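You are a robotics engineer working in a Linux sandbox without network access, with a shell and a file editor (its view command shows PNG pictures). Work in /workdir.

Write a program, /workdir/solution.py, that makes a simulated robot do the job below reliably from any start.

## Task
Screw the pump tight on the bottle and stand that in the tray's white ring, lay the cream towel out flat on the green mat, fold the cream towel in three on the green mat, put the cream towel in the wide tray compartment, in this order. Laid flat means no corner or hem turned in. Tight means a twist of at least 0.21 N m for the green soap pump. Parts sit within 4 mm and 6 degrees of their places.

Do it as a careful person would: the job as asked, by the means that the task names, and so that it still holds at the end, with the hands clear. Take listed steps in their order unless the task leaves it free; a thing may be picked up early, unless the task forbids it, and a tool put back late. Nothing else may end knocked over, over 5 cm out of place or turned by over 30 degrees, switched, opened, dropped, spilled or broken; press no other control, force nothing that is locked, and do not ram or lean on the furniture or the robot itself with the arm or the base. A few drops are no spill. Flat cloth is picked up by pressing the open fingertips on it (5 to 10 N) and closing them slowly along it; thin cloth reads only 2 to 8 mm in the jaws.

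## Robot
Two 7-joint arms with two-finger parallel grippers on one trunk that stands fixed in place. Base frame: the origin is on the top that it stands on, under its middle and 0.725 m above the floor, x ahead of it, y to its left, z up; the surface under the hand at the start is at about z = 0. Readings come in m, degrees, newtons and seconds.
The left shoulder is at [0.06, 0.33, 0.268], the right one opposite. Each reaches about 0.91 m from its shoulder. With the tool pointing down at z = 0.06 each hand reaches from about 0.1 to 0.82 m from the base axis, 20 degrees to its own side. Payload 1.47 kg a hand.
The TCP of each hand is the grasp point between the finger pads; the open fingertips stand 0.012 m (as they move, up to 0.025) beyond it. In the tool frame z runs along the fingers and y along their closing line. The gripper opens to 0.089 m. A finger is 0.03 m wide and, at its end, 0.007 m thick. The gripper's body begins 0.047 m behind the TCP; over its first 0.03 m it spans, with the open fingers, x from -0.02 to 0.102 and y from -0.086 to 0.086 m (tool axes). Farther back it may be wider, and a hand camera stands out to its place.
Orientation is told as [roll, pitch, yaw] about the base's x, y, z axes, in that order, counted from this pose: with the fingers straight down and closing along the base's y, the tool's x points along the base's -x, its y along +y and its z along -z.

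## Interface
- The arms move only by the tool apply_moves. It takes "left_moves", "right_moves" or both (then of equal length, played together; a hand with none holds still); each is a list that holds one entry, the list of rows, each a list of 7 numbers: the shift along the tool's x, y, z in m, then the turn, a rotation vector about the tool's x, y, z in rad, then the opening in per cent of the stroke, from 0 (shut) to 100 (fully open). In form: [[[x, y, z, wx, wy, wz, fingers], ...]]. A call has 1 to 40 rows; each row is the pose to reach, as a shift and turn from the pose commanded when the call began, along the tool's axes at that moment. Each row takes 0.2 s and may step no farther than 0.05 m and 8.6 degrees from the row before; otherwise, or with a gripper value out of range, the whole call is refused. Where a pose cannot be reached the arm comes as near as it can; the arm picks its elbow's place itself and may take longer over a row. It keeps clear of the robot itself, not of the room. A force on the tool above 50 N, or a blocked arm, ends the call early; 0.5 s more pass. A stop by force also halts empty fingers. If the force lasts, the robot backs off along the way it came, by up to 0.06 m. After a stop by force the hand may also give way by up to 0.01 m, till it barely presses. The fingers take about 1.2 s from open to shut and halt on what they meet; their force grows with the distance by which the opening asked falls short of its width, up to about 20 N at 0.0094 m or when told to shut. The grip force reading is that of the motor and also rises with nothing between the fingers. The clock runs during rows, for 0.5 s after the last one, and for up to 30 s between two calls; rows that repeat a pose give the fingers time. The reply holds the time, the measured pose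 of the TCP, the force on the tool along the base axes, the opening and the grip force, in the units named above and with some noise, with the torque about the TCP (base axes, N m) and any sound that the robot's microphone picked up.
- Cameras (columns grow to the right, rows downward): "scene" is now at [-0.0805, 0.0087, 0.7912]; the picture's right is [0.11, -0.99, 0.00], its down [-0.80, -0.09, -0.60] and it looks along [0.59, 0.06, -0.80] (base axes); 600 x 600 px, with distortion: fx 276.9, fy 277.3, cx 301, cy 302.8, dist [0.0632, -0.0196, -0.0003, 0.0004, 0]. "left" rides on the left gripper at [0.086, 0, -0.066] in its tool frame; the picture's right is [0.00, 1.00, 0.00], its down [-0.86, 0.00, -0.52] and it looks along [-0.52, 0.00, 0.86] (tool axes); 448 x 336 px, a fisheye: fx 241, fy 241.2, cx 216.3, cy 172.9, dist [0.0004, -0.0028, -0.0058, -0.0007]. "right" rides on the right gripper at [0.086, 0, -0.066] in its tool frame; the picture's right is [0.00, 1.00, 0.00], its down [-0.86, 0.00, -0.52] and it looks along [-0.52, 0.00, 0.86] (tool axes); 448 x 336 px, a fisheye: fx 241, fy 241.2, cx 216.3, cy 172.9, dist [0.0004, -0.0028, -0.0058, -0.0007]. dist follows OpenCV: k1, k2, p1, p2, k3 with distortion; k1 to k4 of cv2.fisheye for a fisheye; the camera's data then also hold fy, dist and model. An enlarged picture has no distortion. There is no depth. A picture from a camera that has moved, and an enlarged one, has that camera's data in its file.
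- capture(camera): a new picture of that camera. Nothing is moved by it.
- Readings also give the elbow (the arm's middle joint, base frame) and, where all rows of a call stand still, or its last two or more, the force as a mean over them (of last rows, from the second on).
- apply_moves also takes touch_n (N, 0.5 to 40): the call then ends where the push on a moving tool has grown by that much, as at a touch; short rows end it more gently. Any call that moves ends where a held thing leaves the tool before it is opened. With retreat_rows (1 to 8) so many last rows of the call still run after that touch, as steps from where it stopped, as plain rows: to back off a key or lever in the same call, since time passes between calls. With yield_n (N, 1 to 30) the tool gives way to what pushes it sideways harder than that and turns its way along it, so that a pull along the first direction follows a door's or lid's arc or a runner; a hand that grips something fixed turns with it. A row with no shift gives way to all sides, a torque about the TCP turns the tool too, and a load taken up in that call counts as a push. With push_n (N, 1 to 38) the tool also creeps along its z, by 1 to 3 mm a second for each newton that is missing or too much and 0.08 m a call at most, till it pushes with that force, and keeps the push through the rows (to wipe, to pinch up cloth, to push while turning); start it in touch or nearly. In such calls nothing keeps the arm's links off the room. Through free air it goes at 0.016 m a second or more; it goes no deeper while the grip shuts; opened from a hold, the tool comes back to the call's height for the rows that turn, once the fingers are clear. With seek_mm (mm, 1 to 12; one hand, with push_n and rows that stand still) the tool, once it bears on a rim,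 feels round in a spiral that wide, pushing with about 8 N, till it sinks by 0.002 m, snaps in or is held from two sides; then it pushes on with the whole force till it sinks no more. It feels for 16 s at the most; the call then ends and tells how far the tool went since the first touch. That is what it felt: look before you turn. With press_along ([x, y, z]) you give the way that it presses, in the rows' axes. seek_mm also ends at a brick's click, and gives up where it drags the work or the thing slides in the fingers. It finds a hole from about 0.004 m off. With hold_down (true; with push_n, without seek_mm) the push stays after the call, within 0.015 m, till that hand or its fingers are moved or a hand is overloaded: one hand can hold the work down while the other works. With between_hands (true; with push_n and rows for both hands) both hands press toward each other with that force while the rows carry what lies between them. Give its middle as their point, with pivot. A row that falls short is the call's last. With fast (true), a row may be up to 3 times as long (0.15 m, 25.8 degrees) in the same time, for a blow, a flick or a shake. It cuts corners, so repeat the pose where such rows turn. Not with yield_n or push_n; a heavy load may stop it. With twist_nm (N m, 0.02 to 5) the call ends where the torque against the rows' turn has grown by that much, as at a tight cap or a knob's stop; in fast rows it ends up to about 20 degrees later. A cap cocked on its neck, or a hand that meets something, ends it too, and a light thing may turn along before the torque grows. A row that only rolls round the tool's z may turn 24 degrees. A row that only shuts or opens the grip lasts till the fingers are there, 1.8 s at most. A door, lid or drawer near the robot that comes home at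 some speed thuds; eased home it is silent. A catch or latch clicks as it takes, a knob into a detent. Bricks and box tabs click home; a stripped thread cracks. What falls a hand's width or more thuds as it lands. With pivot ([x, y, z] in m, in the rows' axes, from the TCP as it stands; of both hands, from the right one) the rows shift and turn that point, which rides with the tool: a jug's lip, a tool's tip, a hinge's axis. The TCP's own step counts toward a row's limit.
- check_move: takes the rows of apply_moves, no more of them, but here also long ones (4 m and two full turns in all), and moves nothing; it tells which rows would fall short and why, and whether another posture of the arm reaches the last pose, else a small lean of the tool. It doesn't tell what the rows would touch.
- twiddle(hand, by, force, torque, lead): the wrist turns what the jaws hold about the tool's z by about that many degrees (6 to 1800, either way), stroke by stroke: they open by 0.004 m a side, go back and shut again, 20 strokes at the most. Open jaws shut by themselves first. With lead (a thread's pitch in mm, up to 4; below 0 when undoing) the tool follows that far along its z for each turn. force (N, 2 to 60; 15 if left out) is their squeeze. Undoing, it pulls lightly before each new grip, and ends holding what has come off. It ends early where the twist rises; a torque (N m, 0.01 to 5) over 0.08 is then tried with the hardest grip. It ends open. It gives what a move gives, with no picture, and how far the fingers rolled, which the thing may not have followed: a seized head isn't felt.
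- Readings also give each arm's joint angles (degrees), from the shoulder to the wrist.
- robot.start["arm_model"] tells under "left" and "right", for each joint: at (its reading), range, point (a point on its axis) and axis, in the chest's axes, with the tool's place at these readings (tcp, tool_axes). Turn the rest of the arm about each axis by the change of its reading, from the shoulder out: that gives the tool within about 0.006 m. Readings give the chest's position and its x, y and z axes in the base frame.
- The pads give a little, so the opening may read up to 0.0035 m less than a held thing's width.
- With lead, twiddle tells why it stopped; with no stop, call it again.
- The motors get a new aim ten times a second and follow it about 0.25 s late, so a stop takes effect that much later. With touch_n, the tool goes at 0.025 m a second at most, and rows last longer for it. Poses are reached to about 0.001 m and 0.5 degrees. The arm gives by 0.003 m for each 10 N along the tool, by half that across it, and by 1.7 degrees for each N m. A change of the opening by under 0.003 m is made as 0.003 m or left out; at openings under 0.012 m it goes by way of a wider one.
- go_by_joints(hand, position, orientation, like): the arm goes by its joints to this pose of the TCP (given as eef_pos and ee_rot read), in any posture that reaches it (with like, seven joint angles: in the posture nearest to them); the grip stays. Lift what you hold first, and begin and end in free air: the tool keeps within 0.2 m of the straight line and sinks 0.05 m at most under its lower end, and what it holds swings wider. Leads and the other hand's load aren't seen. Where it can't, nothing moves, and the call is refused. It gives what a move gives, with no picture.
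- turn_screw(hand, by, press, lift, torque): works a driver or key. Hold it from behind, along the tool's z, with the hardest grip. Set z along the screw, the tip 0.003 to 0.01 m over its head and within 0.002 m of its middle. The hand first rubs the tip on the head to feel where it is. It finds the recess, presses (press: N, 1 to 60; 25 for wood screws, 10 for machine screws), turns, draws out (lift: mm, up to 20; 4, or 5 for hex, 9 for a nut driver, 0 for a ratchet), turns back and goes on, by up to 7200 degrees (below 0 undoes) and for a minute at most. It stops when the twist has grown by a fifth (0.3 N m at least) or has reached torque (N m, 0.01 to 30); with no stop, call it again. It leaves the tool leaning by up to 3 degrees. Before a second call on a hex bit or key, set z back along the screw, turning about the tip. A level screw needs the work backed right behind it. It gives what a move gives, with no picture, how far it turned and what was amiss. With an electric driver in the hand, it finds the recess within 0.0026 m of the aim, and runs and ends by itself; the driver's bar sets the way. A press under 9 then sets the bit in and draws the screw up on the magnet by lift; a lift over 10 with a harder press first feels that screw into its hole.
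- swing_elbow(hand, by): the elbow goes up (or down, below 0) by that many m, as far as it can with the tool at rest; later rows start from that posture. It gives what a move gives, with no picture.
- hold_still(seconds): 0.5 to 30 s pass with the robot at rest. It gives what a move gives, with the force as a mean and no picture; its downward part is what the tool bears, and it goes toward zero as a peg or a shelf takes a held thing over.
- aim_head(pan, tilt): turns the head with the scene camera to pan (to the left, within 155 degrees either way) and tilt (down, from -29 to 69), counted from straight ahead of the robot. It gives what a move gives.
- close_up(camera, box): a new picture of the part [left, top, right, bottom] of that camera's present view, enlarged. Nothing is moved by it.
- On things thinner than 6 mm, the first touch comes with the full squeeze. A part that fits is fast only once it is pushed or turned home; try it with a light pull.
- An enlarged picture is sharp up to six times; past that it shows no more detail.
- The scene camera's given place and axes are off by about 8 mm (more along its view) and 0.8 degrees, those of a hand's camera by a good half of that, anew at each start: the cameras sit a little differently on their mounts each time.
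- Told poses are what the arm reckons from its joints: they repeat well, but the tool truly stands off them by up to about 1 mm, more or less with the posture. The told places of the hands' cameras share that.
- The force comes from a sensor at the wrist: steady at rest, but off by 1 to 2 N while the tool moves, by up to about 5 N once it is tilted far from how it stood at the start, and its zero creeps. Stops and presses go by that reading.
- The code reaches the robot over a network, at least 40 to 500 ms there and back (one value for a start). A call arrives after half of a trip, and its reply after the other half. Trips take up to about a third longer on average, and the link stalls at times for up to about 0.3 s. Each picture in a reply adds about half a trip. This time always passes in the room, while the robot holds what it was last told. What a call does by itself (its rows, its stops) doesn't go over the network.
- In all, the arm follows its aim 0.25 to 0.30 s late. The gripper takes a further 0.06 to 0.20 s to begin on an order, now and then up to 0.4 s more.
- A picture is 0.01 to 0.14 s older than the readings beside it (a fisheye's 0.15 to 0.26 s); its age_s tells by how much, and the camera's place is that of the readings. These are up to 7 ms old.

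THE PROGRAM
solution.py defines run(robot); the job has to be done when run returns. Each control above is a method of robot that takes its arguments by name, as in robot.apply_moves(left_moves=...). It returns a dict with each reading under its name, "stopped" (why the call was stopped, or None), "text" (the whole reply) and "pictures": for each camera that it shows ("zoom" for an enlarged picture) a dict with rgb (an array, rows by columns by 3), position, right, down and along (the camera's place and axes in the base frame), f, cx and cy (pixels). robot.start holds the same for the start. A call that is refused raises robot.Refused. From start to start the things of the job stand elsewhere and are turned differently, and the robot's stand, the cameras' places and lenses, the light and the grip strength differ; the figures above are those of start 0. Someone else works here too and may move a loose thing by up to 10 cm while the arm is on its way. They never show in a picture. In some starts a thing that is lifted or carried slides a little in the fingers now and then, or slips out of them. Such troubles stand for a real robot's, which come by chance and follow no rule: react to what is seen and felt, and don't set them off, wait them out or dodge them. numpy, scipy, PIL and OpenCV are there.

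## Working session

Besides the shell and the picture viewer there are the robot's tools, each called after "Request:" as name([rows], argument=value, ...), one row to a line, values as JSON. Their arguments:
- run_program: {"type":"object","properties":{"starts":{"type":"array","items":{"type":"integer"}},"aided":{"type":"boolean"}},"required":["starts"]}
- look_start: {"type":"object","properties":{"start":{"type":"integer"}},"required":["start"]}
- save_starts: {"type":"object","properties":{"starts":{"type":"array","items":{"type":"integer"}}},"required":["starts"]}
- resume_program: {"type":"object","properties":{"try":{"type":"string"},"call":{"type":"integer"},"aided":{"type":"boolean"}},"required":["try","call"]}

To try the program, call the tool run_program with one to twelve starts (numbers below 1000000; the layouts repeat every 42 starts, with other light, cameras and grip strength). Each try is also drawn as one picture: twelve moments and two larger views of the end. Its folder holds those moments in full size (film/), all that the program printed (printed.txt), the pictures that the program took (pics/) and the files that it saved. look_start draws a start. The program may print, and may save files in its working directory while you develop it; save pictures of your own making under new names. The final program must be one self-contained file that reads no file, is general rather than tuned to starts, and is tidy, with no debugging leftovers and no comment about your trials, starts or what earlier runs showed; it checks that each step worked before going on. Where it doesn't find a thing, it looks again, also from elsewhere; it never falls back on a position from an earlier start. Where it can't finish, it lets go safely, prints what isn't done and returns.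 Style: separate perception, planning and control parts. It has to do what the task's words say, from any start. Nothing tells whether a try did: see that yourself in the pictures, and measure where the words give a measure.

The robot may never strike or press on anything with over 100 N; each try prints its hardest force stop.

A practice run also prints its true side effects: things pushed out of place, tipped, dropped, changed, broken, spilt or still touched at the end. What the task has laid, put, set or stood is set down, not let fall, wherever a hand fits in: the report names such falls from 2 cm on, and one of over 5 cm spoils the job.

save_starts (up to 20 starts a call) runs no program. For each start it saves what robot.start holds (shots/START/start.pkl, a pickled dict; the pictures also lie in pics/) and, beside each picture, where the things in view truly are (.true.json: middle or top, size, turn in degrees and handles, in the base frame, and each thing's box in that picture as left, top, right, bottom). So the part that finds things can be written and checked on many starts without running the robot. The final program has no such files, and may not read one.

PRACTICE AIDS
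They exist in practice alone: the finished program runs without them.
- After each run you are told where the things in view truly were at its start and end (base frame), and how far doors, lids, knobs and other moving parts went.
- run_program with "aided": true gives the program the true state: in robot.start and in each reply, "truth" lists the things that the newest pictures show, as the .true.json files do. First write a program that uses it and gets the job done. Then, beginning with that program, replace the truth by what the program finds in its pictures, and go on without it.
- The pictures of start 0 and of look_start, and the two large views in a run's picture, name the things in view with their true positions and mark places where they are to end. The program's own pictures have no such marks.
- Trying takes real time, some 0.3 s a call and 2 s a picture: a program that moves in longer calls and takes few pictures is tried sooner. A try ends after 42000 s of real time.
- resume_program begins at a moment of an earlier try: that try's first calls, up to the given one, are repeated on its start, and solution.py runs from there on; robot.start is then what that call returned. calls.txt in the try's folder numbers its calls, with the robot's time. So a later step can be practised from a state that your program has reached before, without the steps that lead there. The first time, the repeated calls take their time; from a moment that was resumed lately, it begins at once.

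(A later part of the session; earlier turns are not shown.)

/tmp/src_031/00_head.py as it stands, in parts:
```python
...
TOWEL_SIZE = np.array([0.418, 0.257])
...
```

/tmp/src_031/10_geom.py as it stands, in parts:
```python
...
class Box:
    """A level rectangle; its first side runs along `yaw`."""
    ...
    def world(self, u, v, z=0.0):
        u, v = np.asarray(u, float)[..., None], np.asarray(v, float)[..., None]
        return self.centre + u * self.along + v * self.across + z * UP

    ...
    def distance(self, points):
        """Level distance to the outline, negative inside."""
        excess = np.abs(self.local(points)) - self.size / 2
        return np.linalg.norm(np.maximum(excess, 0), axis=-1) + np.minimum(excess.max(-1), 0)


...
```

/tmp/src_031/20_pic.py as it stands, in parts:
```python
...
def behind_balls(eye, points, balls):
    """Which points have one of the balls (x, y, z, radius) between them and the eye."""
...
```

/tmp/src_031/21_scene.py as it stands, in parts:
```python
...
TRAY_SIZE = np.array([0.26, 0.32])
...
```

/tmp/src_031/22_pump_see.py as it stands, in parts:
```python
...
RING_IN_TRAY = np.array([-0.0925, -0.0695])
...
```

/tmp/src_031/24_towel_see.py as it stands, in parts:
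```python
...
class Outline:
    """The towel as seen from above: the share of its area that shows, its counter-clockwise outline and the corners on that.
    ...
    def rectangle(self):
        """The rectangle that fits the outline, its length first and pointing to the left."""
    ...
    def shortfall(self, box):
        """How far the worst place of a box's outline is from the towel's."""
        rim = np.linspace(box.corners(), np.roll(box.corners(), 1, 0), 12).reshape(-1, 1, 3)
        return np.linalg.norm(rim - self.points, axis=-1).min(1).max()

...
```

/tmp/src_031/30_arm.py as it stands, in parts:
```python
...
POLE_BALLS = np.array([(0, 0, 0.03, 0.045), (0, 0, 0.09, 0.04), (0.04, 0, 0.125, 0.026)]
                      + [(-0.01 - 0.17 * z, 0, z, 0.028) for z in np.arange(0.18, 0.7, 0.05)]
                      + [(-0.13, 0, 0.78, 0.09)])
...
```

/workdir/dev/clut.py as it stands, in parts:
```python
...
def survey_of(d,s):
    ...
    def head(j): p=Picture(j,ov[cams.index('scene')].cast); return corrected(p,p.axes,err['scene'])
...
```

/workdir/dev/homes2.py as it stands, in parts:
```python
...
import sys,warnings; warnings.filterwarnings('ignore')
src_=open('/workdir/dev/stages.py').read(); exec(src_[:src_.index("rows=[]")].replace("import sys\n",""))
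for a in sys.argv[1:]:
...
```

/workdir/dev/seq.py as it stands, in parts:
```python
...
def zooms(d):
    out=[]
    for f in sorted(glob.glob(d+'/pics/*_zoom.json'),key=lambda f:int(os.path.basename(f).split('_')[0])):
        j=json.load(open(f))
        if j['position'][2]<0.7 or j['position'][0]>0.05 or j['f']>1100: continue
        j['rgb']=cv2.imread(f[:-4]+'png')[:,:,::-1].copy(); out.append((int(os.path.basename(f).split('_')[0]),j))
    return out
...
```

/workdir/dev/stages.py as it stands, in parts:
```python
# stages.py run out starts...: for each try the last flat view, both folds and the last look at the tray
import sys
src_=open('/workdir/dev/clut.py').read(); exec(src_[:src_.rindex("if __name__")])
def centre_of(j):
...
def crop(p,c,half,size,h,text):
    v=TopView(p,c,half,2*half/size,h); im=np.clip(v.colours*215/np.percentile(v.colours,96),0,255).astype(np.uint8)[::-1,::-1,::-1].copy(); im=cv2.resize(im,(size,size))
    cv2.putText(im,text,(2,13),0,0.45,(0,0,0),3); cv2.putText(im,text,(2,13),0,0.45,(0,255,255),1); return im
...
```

View /workdir/runs/031_start450/film.png

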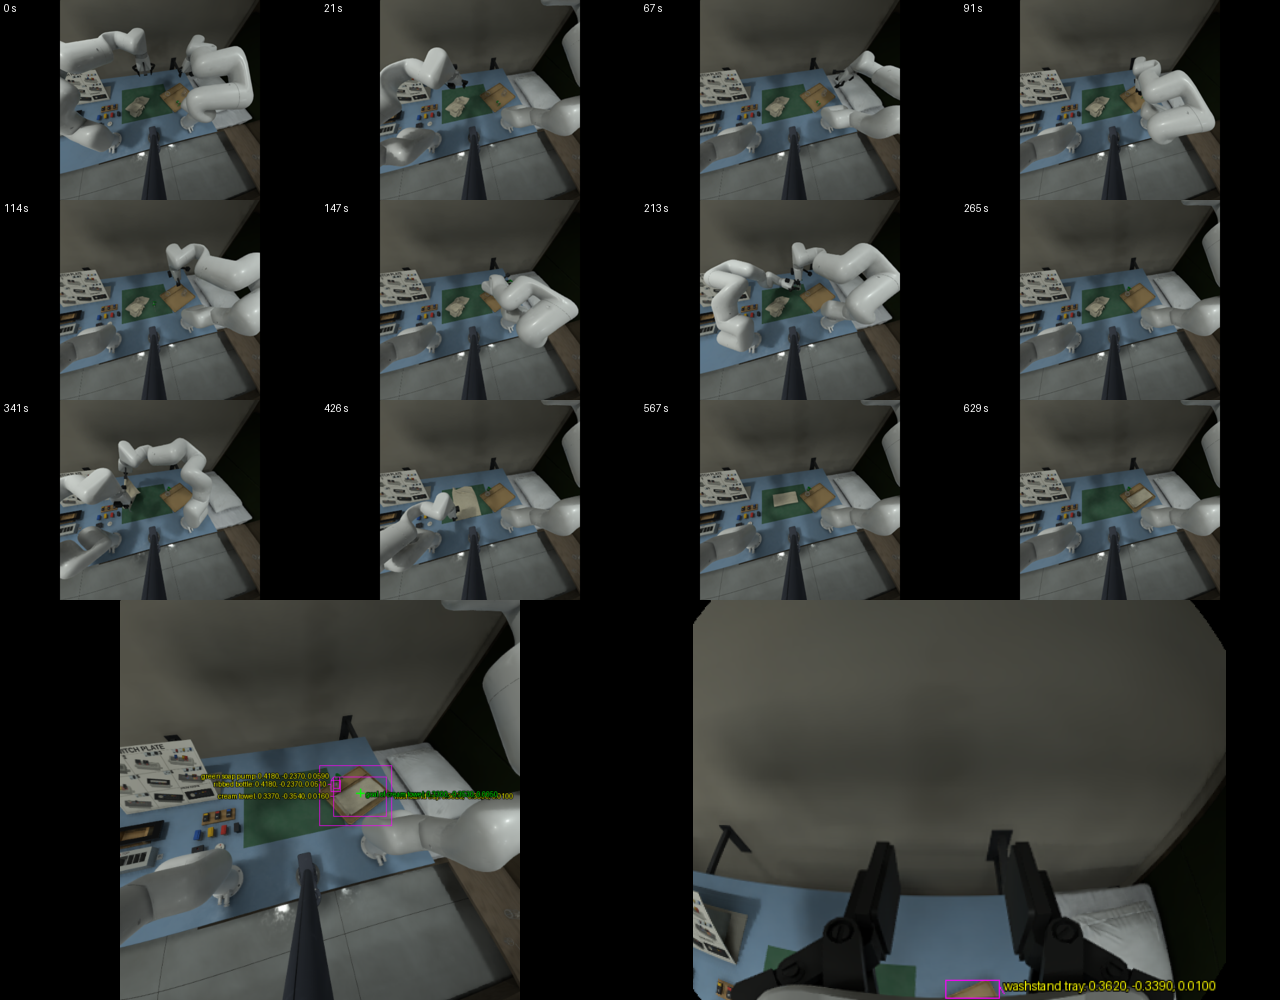

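View /tmp/s1.png

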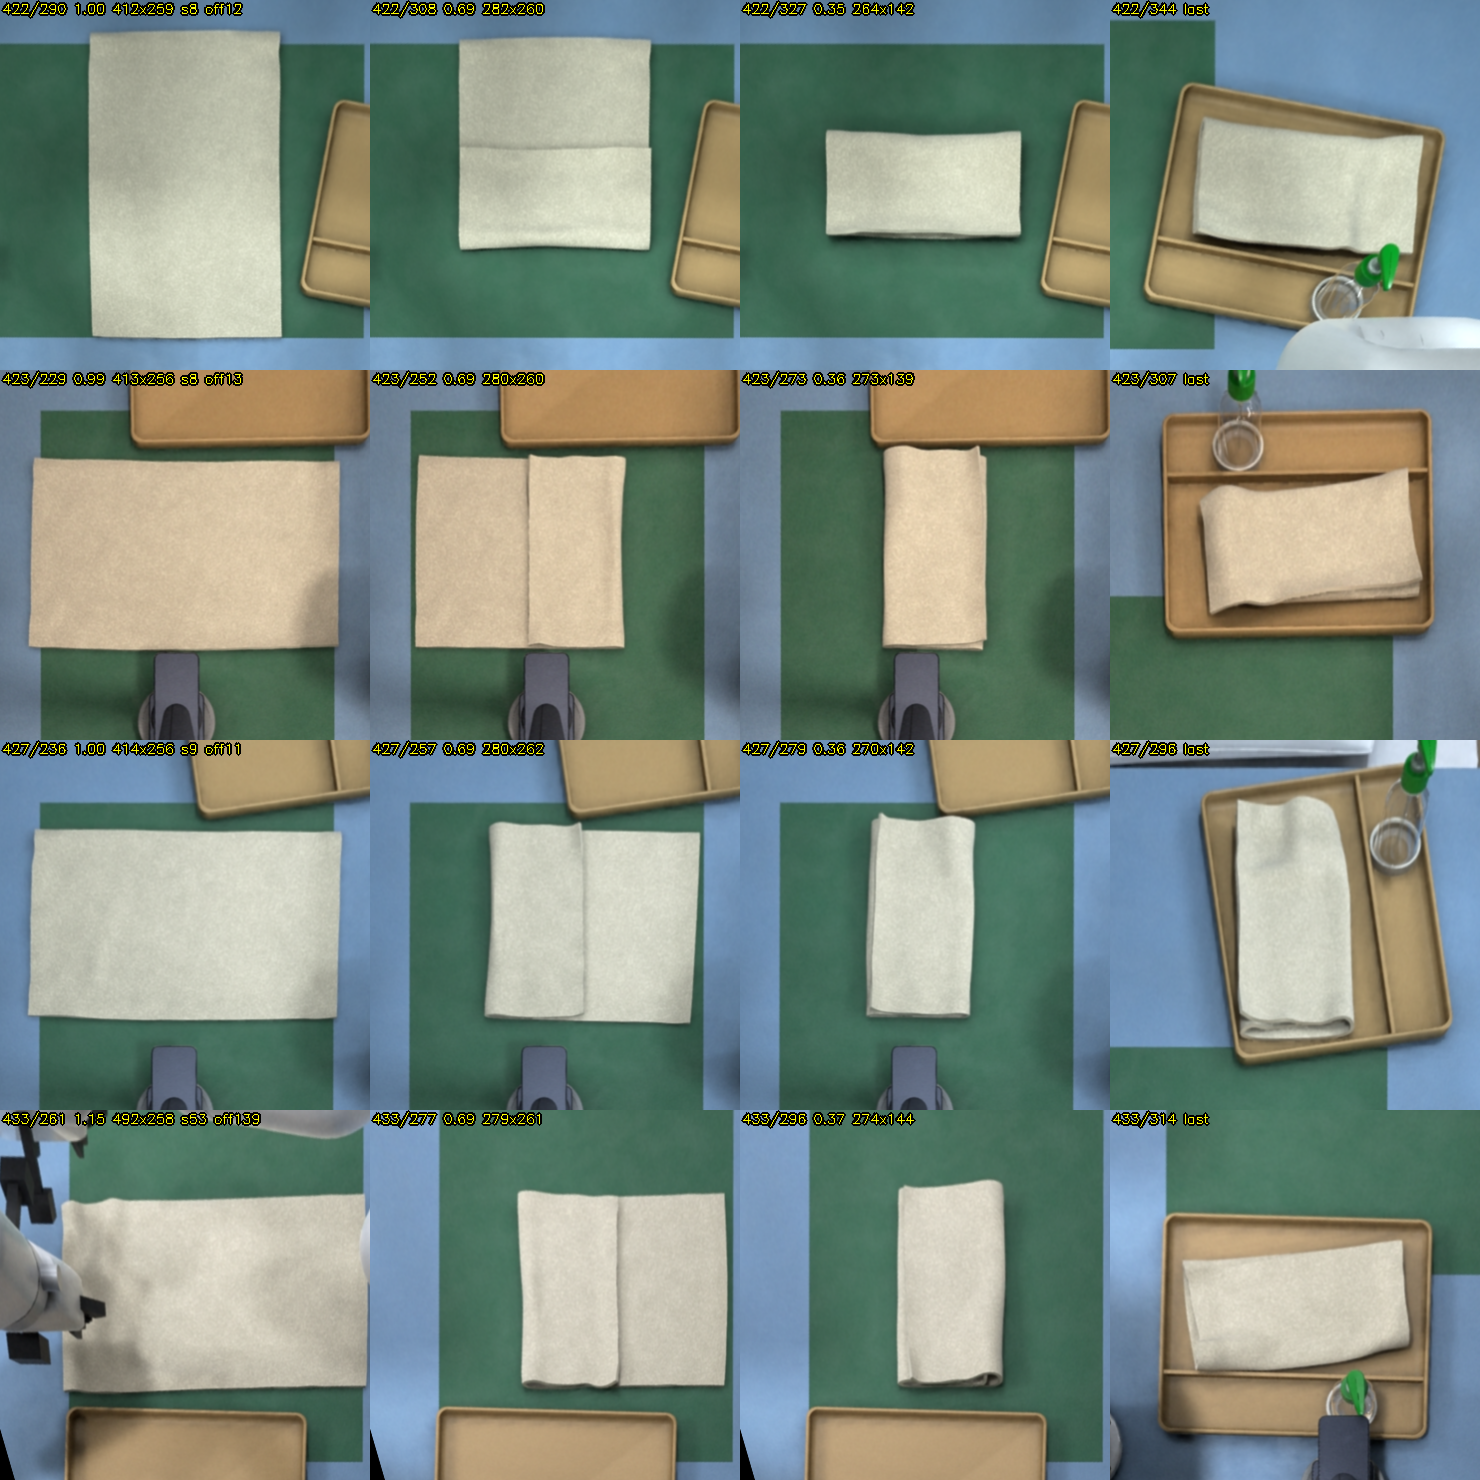

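View /tmp/s2.png

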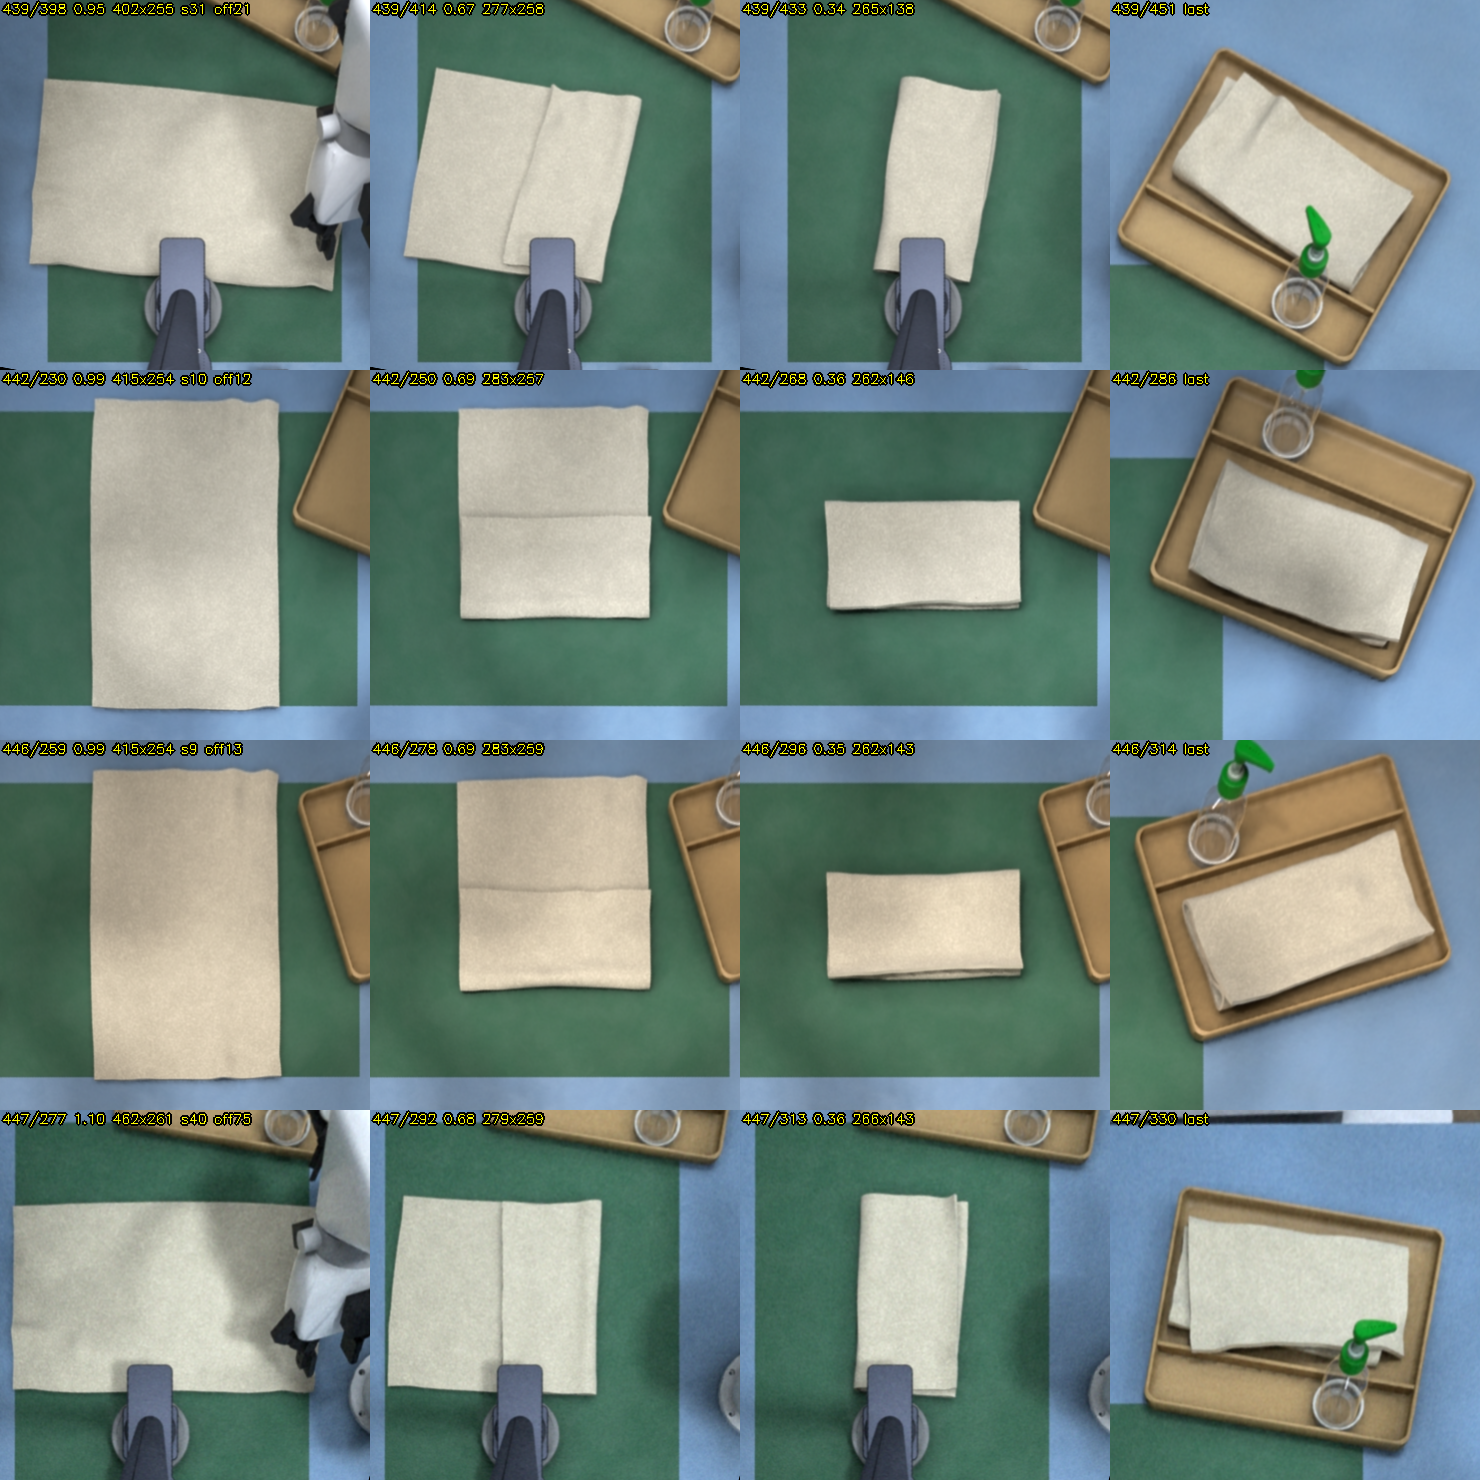

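View /tmp/s3.png

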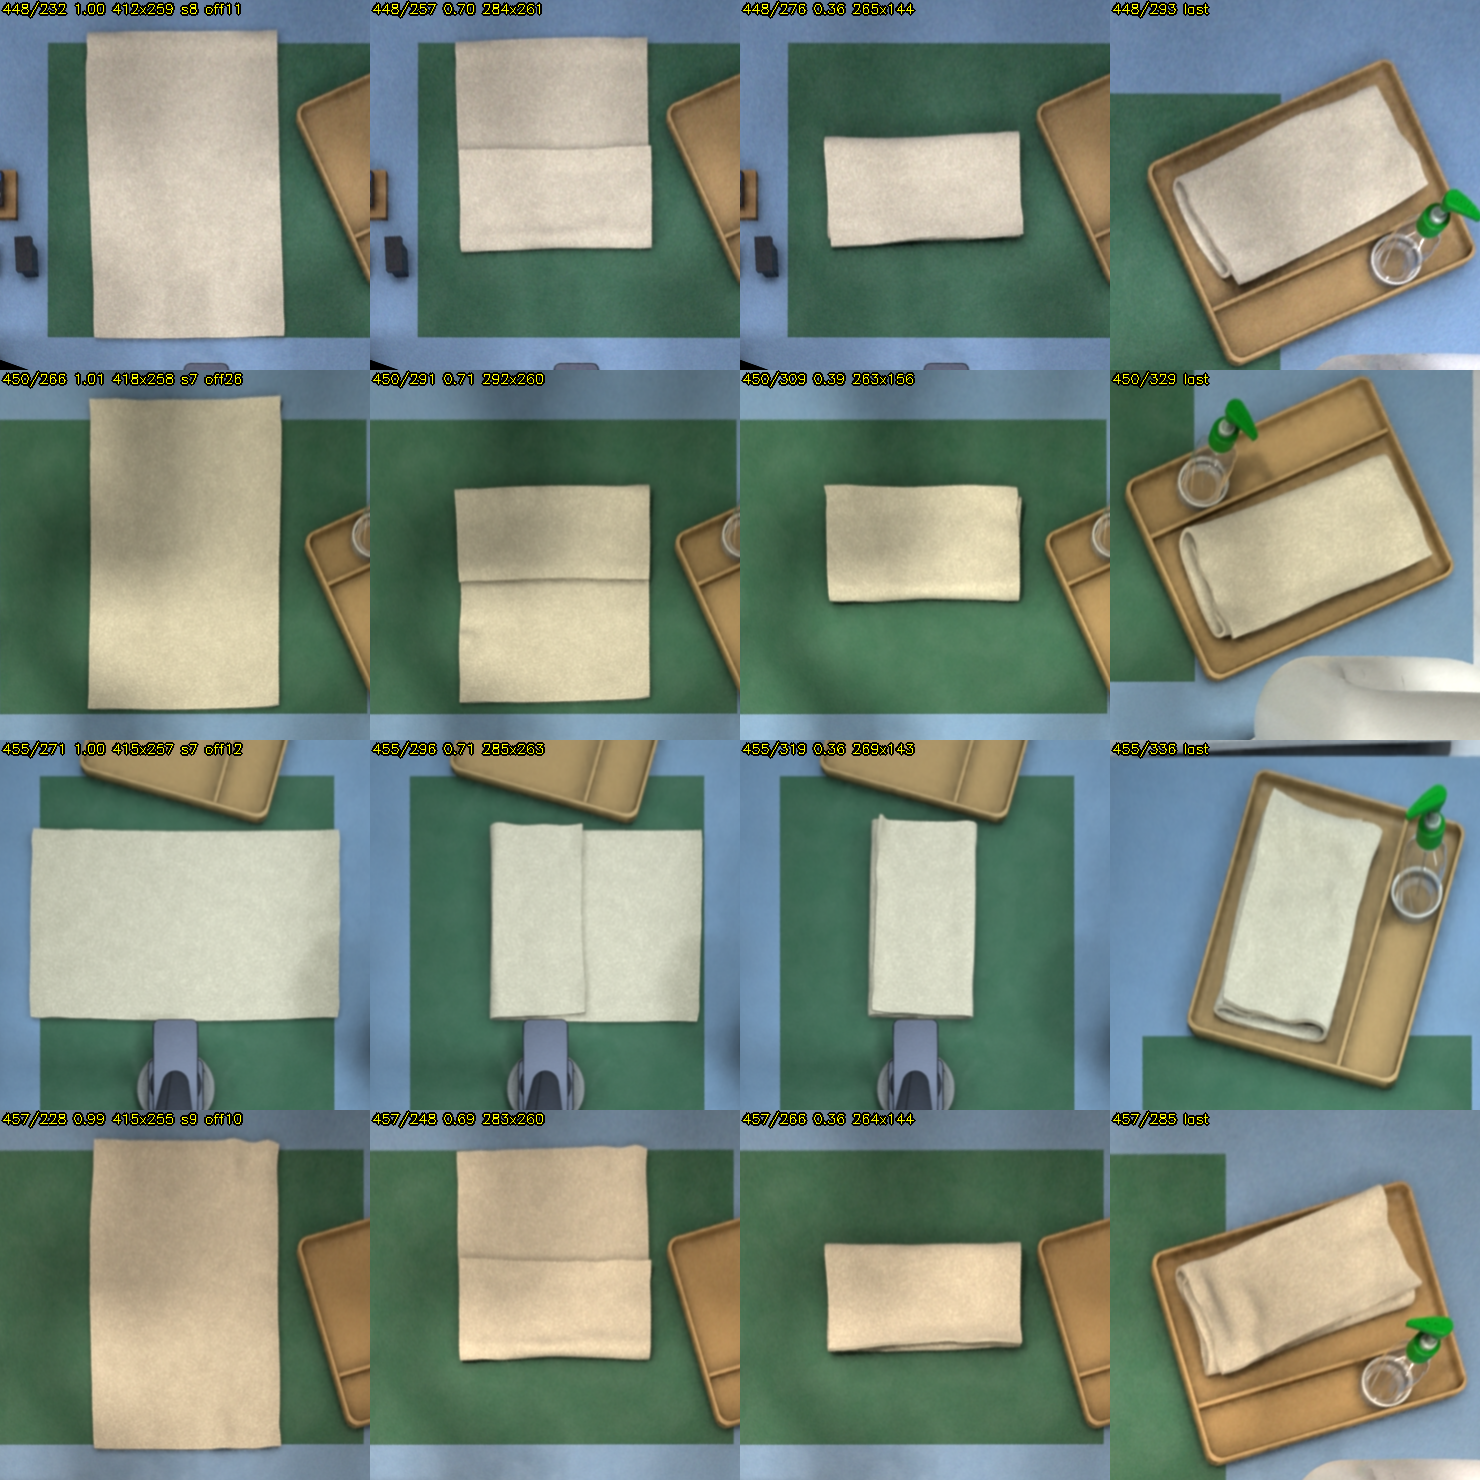

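```bash
cd /workdir; sed -n 140,262p runs/031_start450/calls.txt | awk '{printf "%s@%s:%s ", $1,$2,substr($4,1,5)}' | fold -w 200; echo; ls runs/031_start450/film; ls runs/031_start450/pics | grep png | tail -32 | tr '\n' ' '
```

```text
140@240.3:apply 141@242.8:go_by 142@247.8:apply 143@248.0:close 144@249.7:apply 145@253.0:apply 146@255.8:apply 147@257.8:apply 148@259.2:apply 149@259.4:close 150@260.9:apply 151@261.1:close 152@263.
7:go_by 153@263.9:close 154@264.1:close 155@264.7:captu 156@277.8:close 157@289.6:go_by 158@289.8:check 159@289.9:close 160@292.3:apply 161@295.2:apply 162@300.6:apply 163@301.5:apply 164@306.8:apply 
165@312.7:apply 166@312.9:close 167@318.7:go_by 168@321.3:go_by 169@323.3:apply 170@326.2:apply 171@335.8:apply 172@336.7:apply 173@341.2:apply 174@343.8:apply 175@348.7:apply 176@350.0:apply 177@351.
5:apply 178@353.0:apply 179@354.9:go_by 180@357.1:go_by 181@360.7:go_by 182@360.9:close 183@361.2:close 184@368.4:go_by 185@371.3:go_by 186@371.5:check 187@371.7:close 188@374.0:apply 189@376.5:apply 
190@379.4:apply 191@382.6:apply 192@391.7:apply 193@392.6:apply 194@397.1:apply 195@399.3:apply 196@404.6:apply 197@406.1:apply 198@407.6:apply 199@409.1:apply 200@410.9:go_by 201@413.1:go_by 202@415.
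1:go_by 203@418.2:go_by 204@418.4:close 205@418.7:close 206@426.1:go_by 207@429.6:go_by 208@429.7:check 209@429.9:close 210@431.5:apply 211@434.0:apply 212@436.4:apply 213@439.7:apply 214@443.4:apply 
215@444.3:apply 216@449.9:apply 217@451.5:apply 218@458.9:apply 219@460.2:apply 220@462.7:apply 221@464.2:apply 222@467.6:go_by 223@469.6:go_by 224@473.5:go_by 225@473.7:close 226@473.9:close 227@478.
9:go_by 228@481.6:go_by 229@484.4:go_by 230@484.6:check 231@484.8:close 232@486.5:apply 233@489.0:apply 234@491.5:apply 235@495.1:apply 236@499.0:apply 237@499.9:apply 238@505.0:apply 239@506.3:apply 
240@508.9:apply 241@510.6:go_by 242@514.1:apply 243@516.4:apply 244@518.6:go_by 245@520.6:go_by 246@523.3:go_by 247@526.2:go_by 248@526.4:close 249@526.6:close 250@530.9:go_by 251@533.8:go_by 252@533.
9:check 253@534.1:close 254@536.5:apply 255@539.0:apply 256@541.5:apply 257@545.1:apply 258@549.0:apply 259@549.9:apply 260@555.2:apply 261@556.5:apply 262@559.7:apply 
00_0s.png
01_21s.png
02_67s.png
03_91s.png
04_114s.png
05_147s.png
06_213s.png
07_265s.png
08_341s.png
09_426s.png
10_567s.png
11_629s.png
120_zoom.png 127_zoom.png 137_zoom.png 140_zoom.png 171_zoom.png 178_zoom.png 180_zoom.png 182_zoom.png 183_zoom.png 184_scene.png 185_zoom.png 189_zoom.png 197_zoom.png 216_zoom.png 217_zoom.png 221_zoom.png 240_zoom.png 241_zoom.png 246_zoom.png 264_zoom.png 266_zoom.png 271_zoom.png 290_zoom.png 291_zoom.png 295_zoom.png 308_zoom.png 309_zoom.png 310_scene.png 313_zoom.png 327_zoom.png 329_zoom.png 330_scene.png 
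```

```bash
cd /workdir; cat > /tmp/g.py <<'E'
import sys,warnings; warnings.filterwarnings('ignore')
src_=open('/workdir/dev/stages.py').read(); exec(src_[:src_.index("rows=[]")].replace("import sys\n",""))
T=[]
for s,last in ((433,261),(439,398),(447,277)):
    d=f'/workdir/runs/031_start{s}'; room,ov,head,cams=survey_of(d,s); n,j=[z for z in zooms(d) if z[0]<last][-1]; p=head(j)
    o=Outline(p,room.mat.centre,0.004,lambda P:behind_balls(p.position,P,(POLE_BALLS+[0,0,0,0.012])[:-2]),lambda P:room.mat.distance(P)<0.02); b=o.rectangle()
    T.append(crop(p,b.centre,0.25,450,0.004,f'{s}/{n} {o.share:.2f} {b.size[0]*1000:.0f}x{b.size[1]*1000:.0f} s{1000*o.shortfall(Box(b.centre,b.yaw,TOWEL_SIZE)):.0f} off{room.mat.distance(o.points).max()*1000:.0f}'))
B=[cv2.resize(np.clip(cv2.imread(f'/workdir/runs/031_start450/pics/{n}_zoom.png')*1.6,0,255).astype(np.uint8),(450,450)) for n in (271,291,295)]
cv2.imwrite('/tmp/q.png',np.vstack([np.hstack(T),np.hstack(B)]))
E
python3 /tmp/g.py; cat src/30_arm.py; python3 - <<'E'
exec(open('/workdir/dev/off.py').read())
E_={422:(.34,-.32,-10,.236,-.374),423:(.507,-.098,-179,.6,-.027),427:(.579,-.138,98,.662,-.221),433:(.201,.057,-1,.105,-.011),439:(.489,-.163,-29,.374,-.18),442:(.489,-.283,157,.603,-.254),446:(.476,-.333,-163,.545,-.238),447:(.521,-.129,-10,.417,-.181),448:(.382,-.311,24,.326,-.414),450:(.362,-.339,-156,.418,-.237),455:(.548,-.037,74,.589,-.147),457:(.37,-.324,16,.3,-.417)}
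print({s:round(1000*float(np.linalg.norm(Box([x,y],a,TRAY_SIZE).world(*RING_IN_TRAY)[:2]-[u,v])),1) for s,(x,y,a,u,v) in E_.items()})
E
```

```text
# ---------------------------------------------------------------- planning: the arms

# Balls that cover the right arm: (link, x, y, z, radius), from the shoulder with all joints at zero.
ARM_BALLS = np.array([
    (0, 0, 0, -0.235, 0.060), (0, 0, 0, -0.160, 0.052), (1, 0, 0, -0.080, 0.052), (1, 0, 0, 0.000, 0.058),
    (2, 0, 0.085, 0.000, 0.055), (2, 0, 0.080, 0.105, 0.052), (2, 0, 0, 0.130, 0.055), (2, 0, 0, 0.210, 0.050),
    (3, 0.045, 0, 0.285, 0.062), (4, 0.050, -0.085, 0.293, 0.052), (4, -0.010, -0.075, 0.385, 0.050),
    (4, -0.025, 0, 0.420, 0.050), (4, -0.025, 0, 0.490, 0.046), (5, -0.025, -0.050, 0.555, 0.042),
    (5, -0.025, -0.055, 0.635, 0.044), (6, -0.025, 0.010, 0.635, 0.048), (6, -0.101, 0, 0.635, 0.048),
    (6, -0.101, 0, 0.705, 0.044)])
# Balls that cover a gripper and its camera: (x, y, z, radius) in the tool frame.
HAND_BALLS = np.array([
    (0, 0, -0.125, 0.040), (0, 0, -0.1, 0.037), (0, 0, -0.075, 0.030), (0.048, 0, -0.095, 0.022), (0.084, 0, -0.073, 0.024),
    (-0.04, 0, -0.104, 0.03), (0, 0.028, -0.108, 0.026), (0, -0.028, -0.108, 0.026),
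    (0, 0.050, -0.062, 0.022), (0, -0.050, -0.062, 0.022), (0, 0.025, -0.020, 0.017), (0, -0.025, -0.020, 0.017)])
BALL_RADII = np.r_[ARM_BALLS[:, 4], HAND_BALLS[:, 3]]
KEPT_RADII = BALL_RADII + 0.017 * (np.arange(len(BALL_RADII)) < 4)          # as the other arm has to keep off them
FIRST_HAND_BALL = len(ARM_BALLS)
FIRST_WRIST_BALL = FIRST_HAND_BALL - 4
FIRST_ELBOW_BALL = 8
# The head's pole with its bracket: (x, y, z, radius).
POLE_BALLS = np.array([(0, 0, 0.03, 0.045), (0, 0, 0.09, 0.04), (0.04, 0, 0.125, 0.026)]
                      + [(-0.01 - 0.17 * z, 0, z, 0.028) for z in np.arange(0.18, 0.7, 0.05)]
                      + [(-0.13, 0, 0.78, 0.09)])
SHOULDER_SWEEP = 0.155          # the room that an arm needs about its shoulder to swing freely
READY_POSTURE = np.radians([0, -32, 0, 118, 0, 94, 0])
REST_POSTURE = np.radians([0, -32, 0, 100, 0, 40, 0])


def ball_gaps(a, radii_a, b, radii_b):
    """Smallest gap between two sets of balls; the leading axes are batches."""
    distance = np.linalg.norm(a[..., :, None, :] - b[..., None, :, :], axis=-1)
    return (distance - radii_a[:, None] - radii_b[None, :]).min(axis=(-1, -2))


class Arm:
    """Kinematics of one arm. Every method works on a batch of joint vectors."""

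    def __init__(self, start, hand):
        model = start["arm_model"][hand]
        chest, origin = np.array(start["chest axes"]).T, np.array(start["chest position"])
        self.hand = hand
        self.limits = np.radians(model["range"])
        self.balls_at_zero = np.zeros((len(ARM_BALLS), 3))
        self._describe(np.array(model["point"]) @ chest.T + origin, np.array(model["axis"]) @ chest.T,
                       chest @ model["tcp"] + origin, chest @ np.array(model["tool_axes"]).T)
        tcp, axes, points, directions, _ = self.forward(-np.radians([model["at"]]))
        self._describe(points[0], directions[0], tcp[0], axes[0])
        self.shoulder = self.points[0]
        self.balls_at_zero = self.shoulder + ARM_BALLS[:, 1:4] * [1, -SIDE[hand], 1]

    def _describe(self, points, directions, tcp, axes):
        self.points, self.directions, self.tcp = points, unit(directions), tcp
        self.axes = Rotation.from_matrix(axes).as_matrix()
        self.cross = np.array([np.cross(np.eye(3), d) for d in self.directions])

    def forward(self, q):
        """TCP, tool axes, joint points, joint axes and the frames of the links."""
        rotation, shift = np.tile(np.eye(3), (len(q), 1, 1)), np.zeros((len(q), 3))
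        points, directions, frames = [], [], []
        for i, k in enumerate(self.cross):
            frames.append((rotation, shift))
            points.append(rotation @ self.points[i] + shift)
            directions.append(rotation @ self.directions[i])
            angle = q[:, i, None, None]
            rotation = rotation @ (np.eye(3) + np.sin(angle) * k + (1 - np.cos(angle)) * (k @ k))
            shift = points[-1] - rotation @ self.points[i]
        return rotation @ self.tcp + shift, rotation @ self.axes, np.stack(points, 1), np.stack(directions, 1), frames

    def balls(self, q):
        tcp, axes, _, _, frames = self.forward(q)
        arm = [frames[int(link)][0] @ centre + frames[int(link)][1]
               for link, centre in zip(ARM_BALLS[:, 0], self.balls_at_zero)]
        hand = tcp[:, None] + HAND_BALLS[:, :3] @ axes.transpose(0, 2, 1)
        return np.concatenate([np.stack(arm, 1), hand], 1)

    def solve(self, q, position, axes, rounds):
        """Least joint motion from q towards a pose; gives the joints and the miss that is left."""
        for _ in range(rounds):
            tcp, now, points, directions, _ = self.forward(q)
            spin = Rotation.from_matrix(axes @ now.transpose(0, 2, 1)).as_rotvec()
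            error = np.concatenate([position - tcp, 0.25 * spin], 1)
            jacobian = np.concatenate([np.cross(directions, tcp[:, None] - points), 0.25 * directions], 2)
            gram = jacobian.transpose(0, 2, 1) @ jacobian + 2e-4 * np.eye(6)
            change = (jacobian @ np.linalg.solve(gram, error[..., None]))[..., 0]
            q = q + change / np.maximum(1.0, np.abs(change).max(1, keepdims=True) / 0.5)
        return q, np.linalg.norm(error, axis=1)

    def postures(self, positions, axes):
        """Postures with the elbow swung variously for each pose, and the pose that each belongs to."""
        swings = np.radians([-100, -70, -40, -15, 15, 40, 70, 100])
        owner = np.repeat(np.arange(len(positions)), len(swings))
        swing = np.tile(swings, len(positions))
        positions, axes = positions[owner], axes[owner]
        wrist = positions - 0.2 * axes[:, :, 2] - self.shoulder
        sense = self.directions[0, 2]
        azimuth = np.arctan2(wrist[:, 1], wrist[:, 0])
        roll = np.arctan2(axes[:, 1, 0], axes[:, 0, 0]) - azimuth
        far = np.clip((np.linalg.norm(wrist[:, :2], axis=1) - 0.3) / 0.35, 0, 1)
        q = np.stack([sense * (azimuth + swing * (1 - 0.7 * far)), -0.6 + 1.2 * far, -sense * swing * 0.8,
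                      2.3 - 1.5 * far, 0 * far, 1.3 + 0 * far, -sense * wrap(roll, 2 * np.pi)], 1)
        q, miss = self.solve(q, positions, axes, 24)
        q = wrap(q, 2 * np.pi)
        good = (miss < 1e-3) & (self.room_in_joints(q) > 0.03) & (np.abs(q[:, 4]) < 2.6)
        return q[good], owner[good]

    def room_in_joints(self, q):
        room = np.minimum(q - self.limits[:, 0], self.limits[:, 1] - q)
        return np.minimum(room.min(1), q[:, 3] - 0.12)

    def clearance(self, balls):
        """Smallest gap of the arm to itself, the other shoulder, the pole and the table."""
        radii, elbow, wrist, hand = BALL_RADII, FIRST_ELBOW_BALL, FIRST_WRIST_BALL, FIRST_HAND_BALL
        gaps = [ball_gaps(balls[:, wrist:], radii[wrist:], balls[:, :elbow], radii[:elbow]),
                ball_gaps(balls[:, hand:], radii[hand:], balls[:, elbow:wrist + 2], radii[elbow:wrist + 2]) + 0.01,
                ball_gaps(balls[:, wrist:], radii[wrist:], self.shoulder[None] * [1, -1, 1], np.array([SHOULDER_SWEEP])),
                ball_gaps(balls[:, 4:], radii[4:], POLE_BALLS[:, :3], POLE_BALLS[:, 3]),
                (balls[:, 4:hand, 2] - radii[4:hand]).min(1) - 0.01,
                (balls[:, hand:-2, 2] - radii[hand:-2]).min(1) + 0.005]
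        return np.min(gaps, axis=0)


{422: 1.8, 423: 1.7, 427: 1.7, 433: 2.3, 439: 1.1, 442: 2.1, 446: 1.7, 447: 0.9, 448: 1.9, 450: 0.9, 455: 2.0, 457: 0.7}
```

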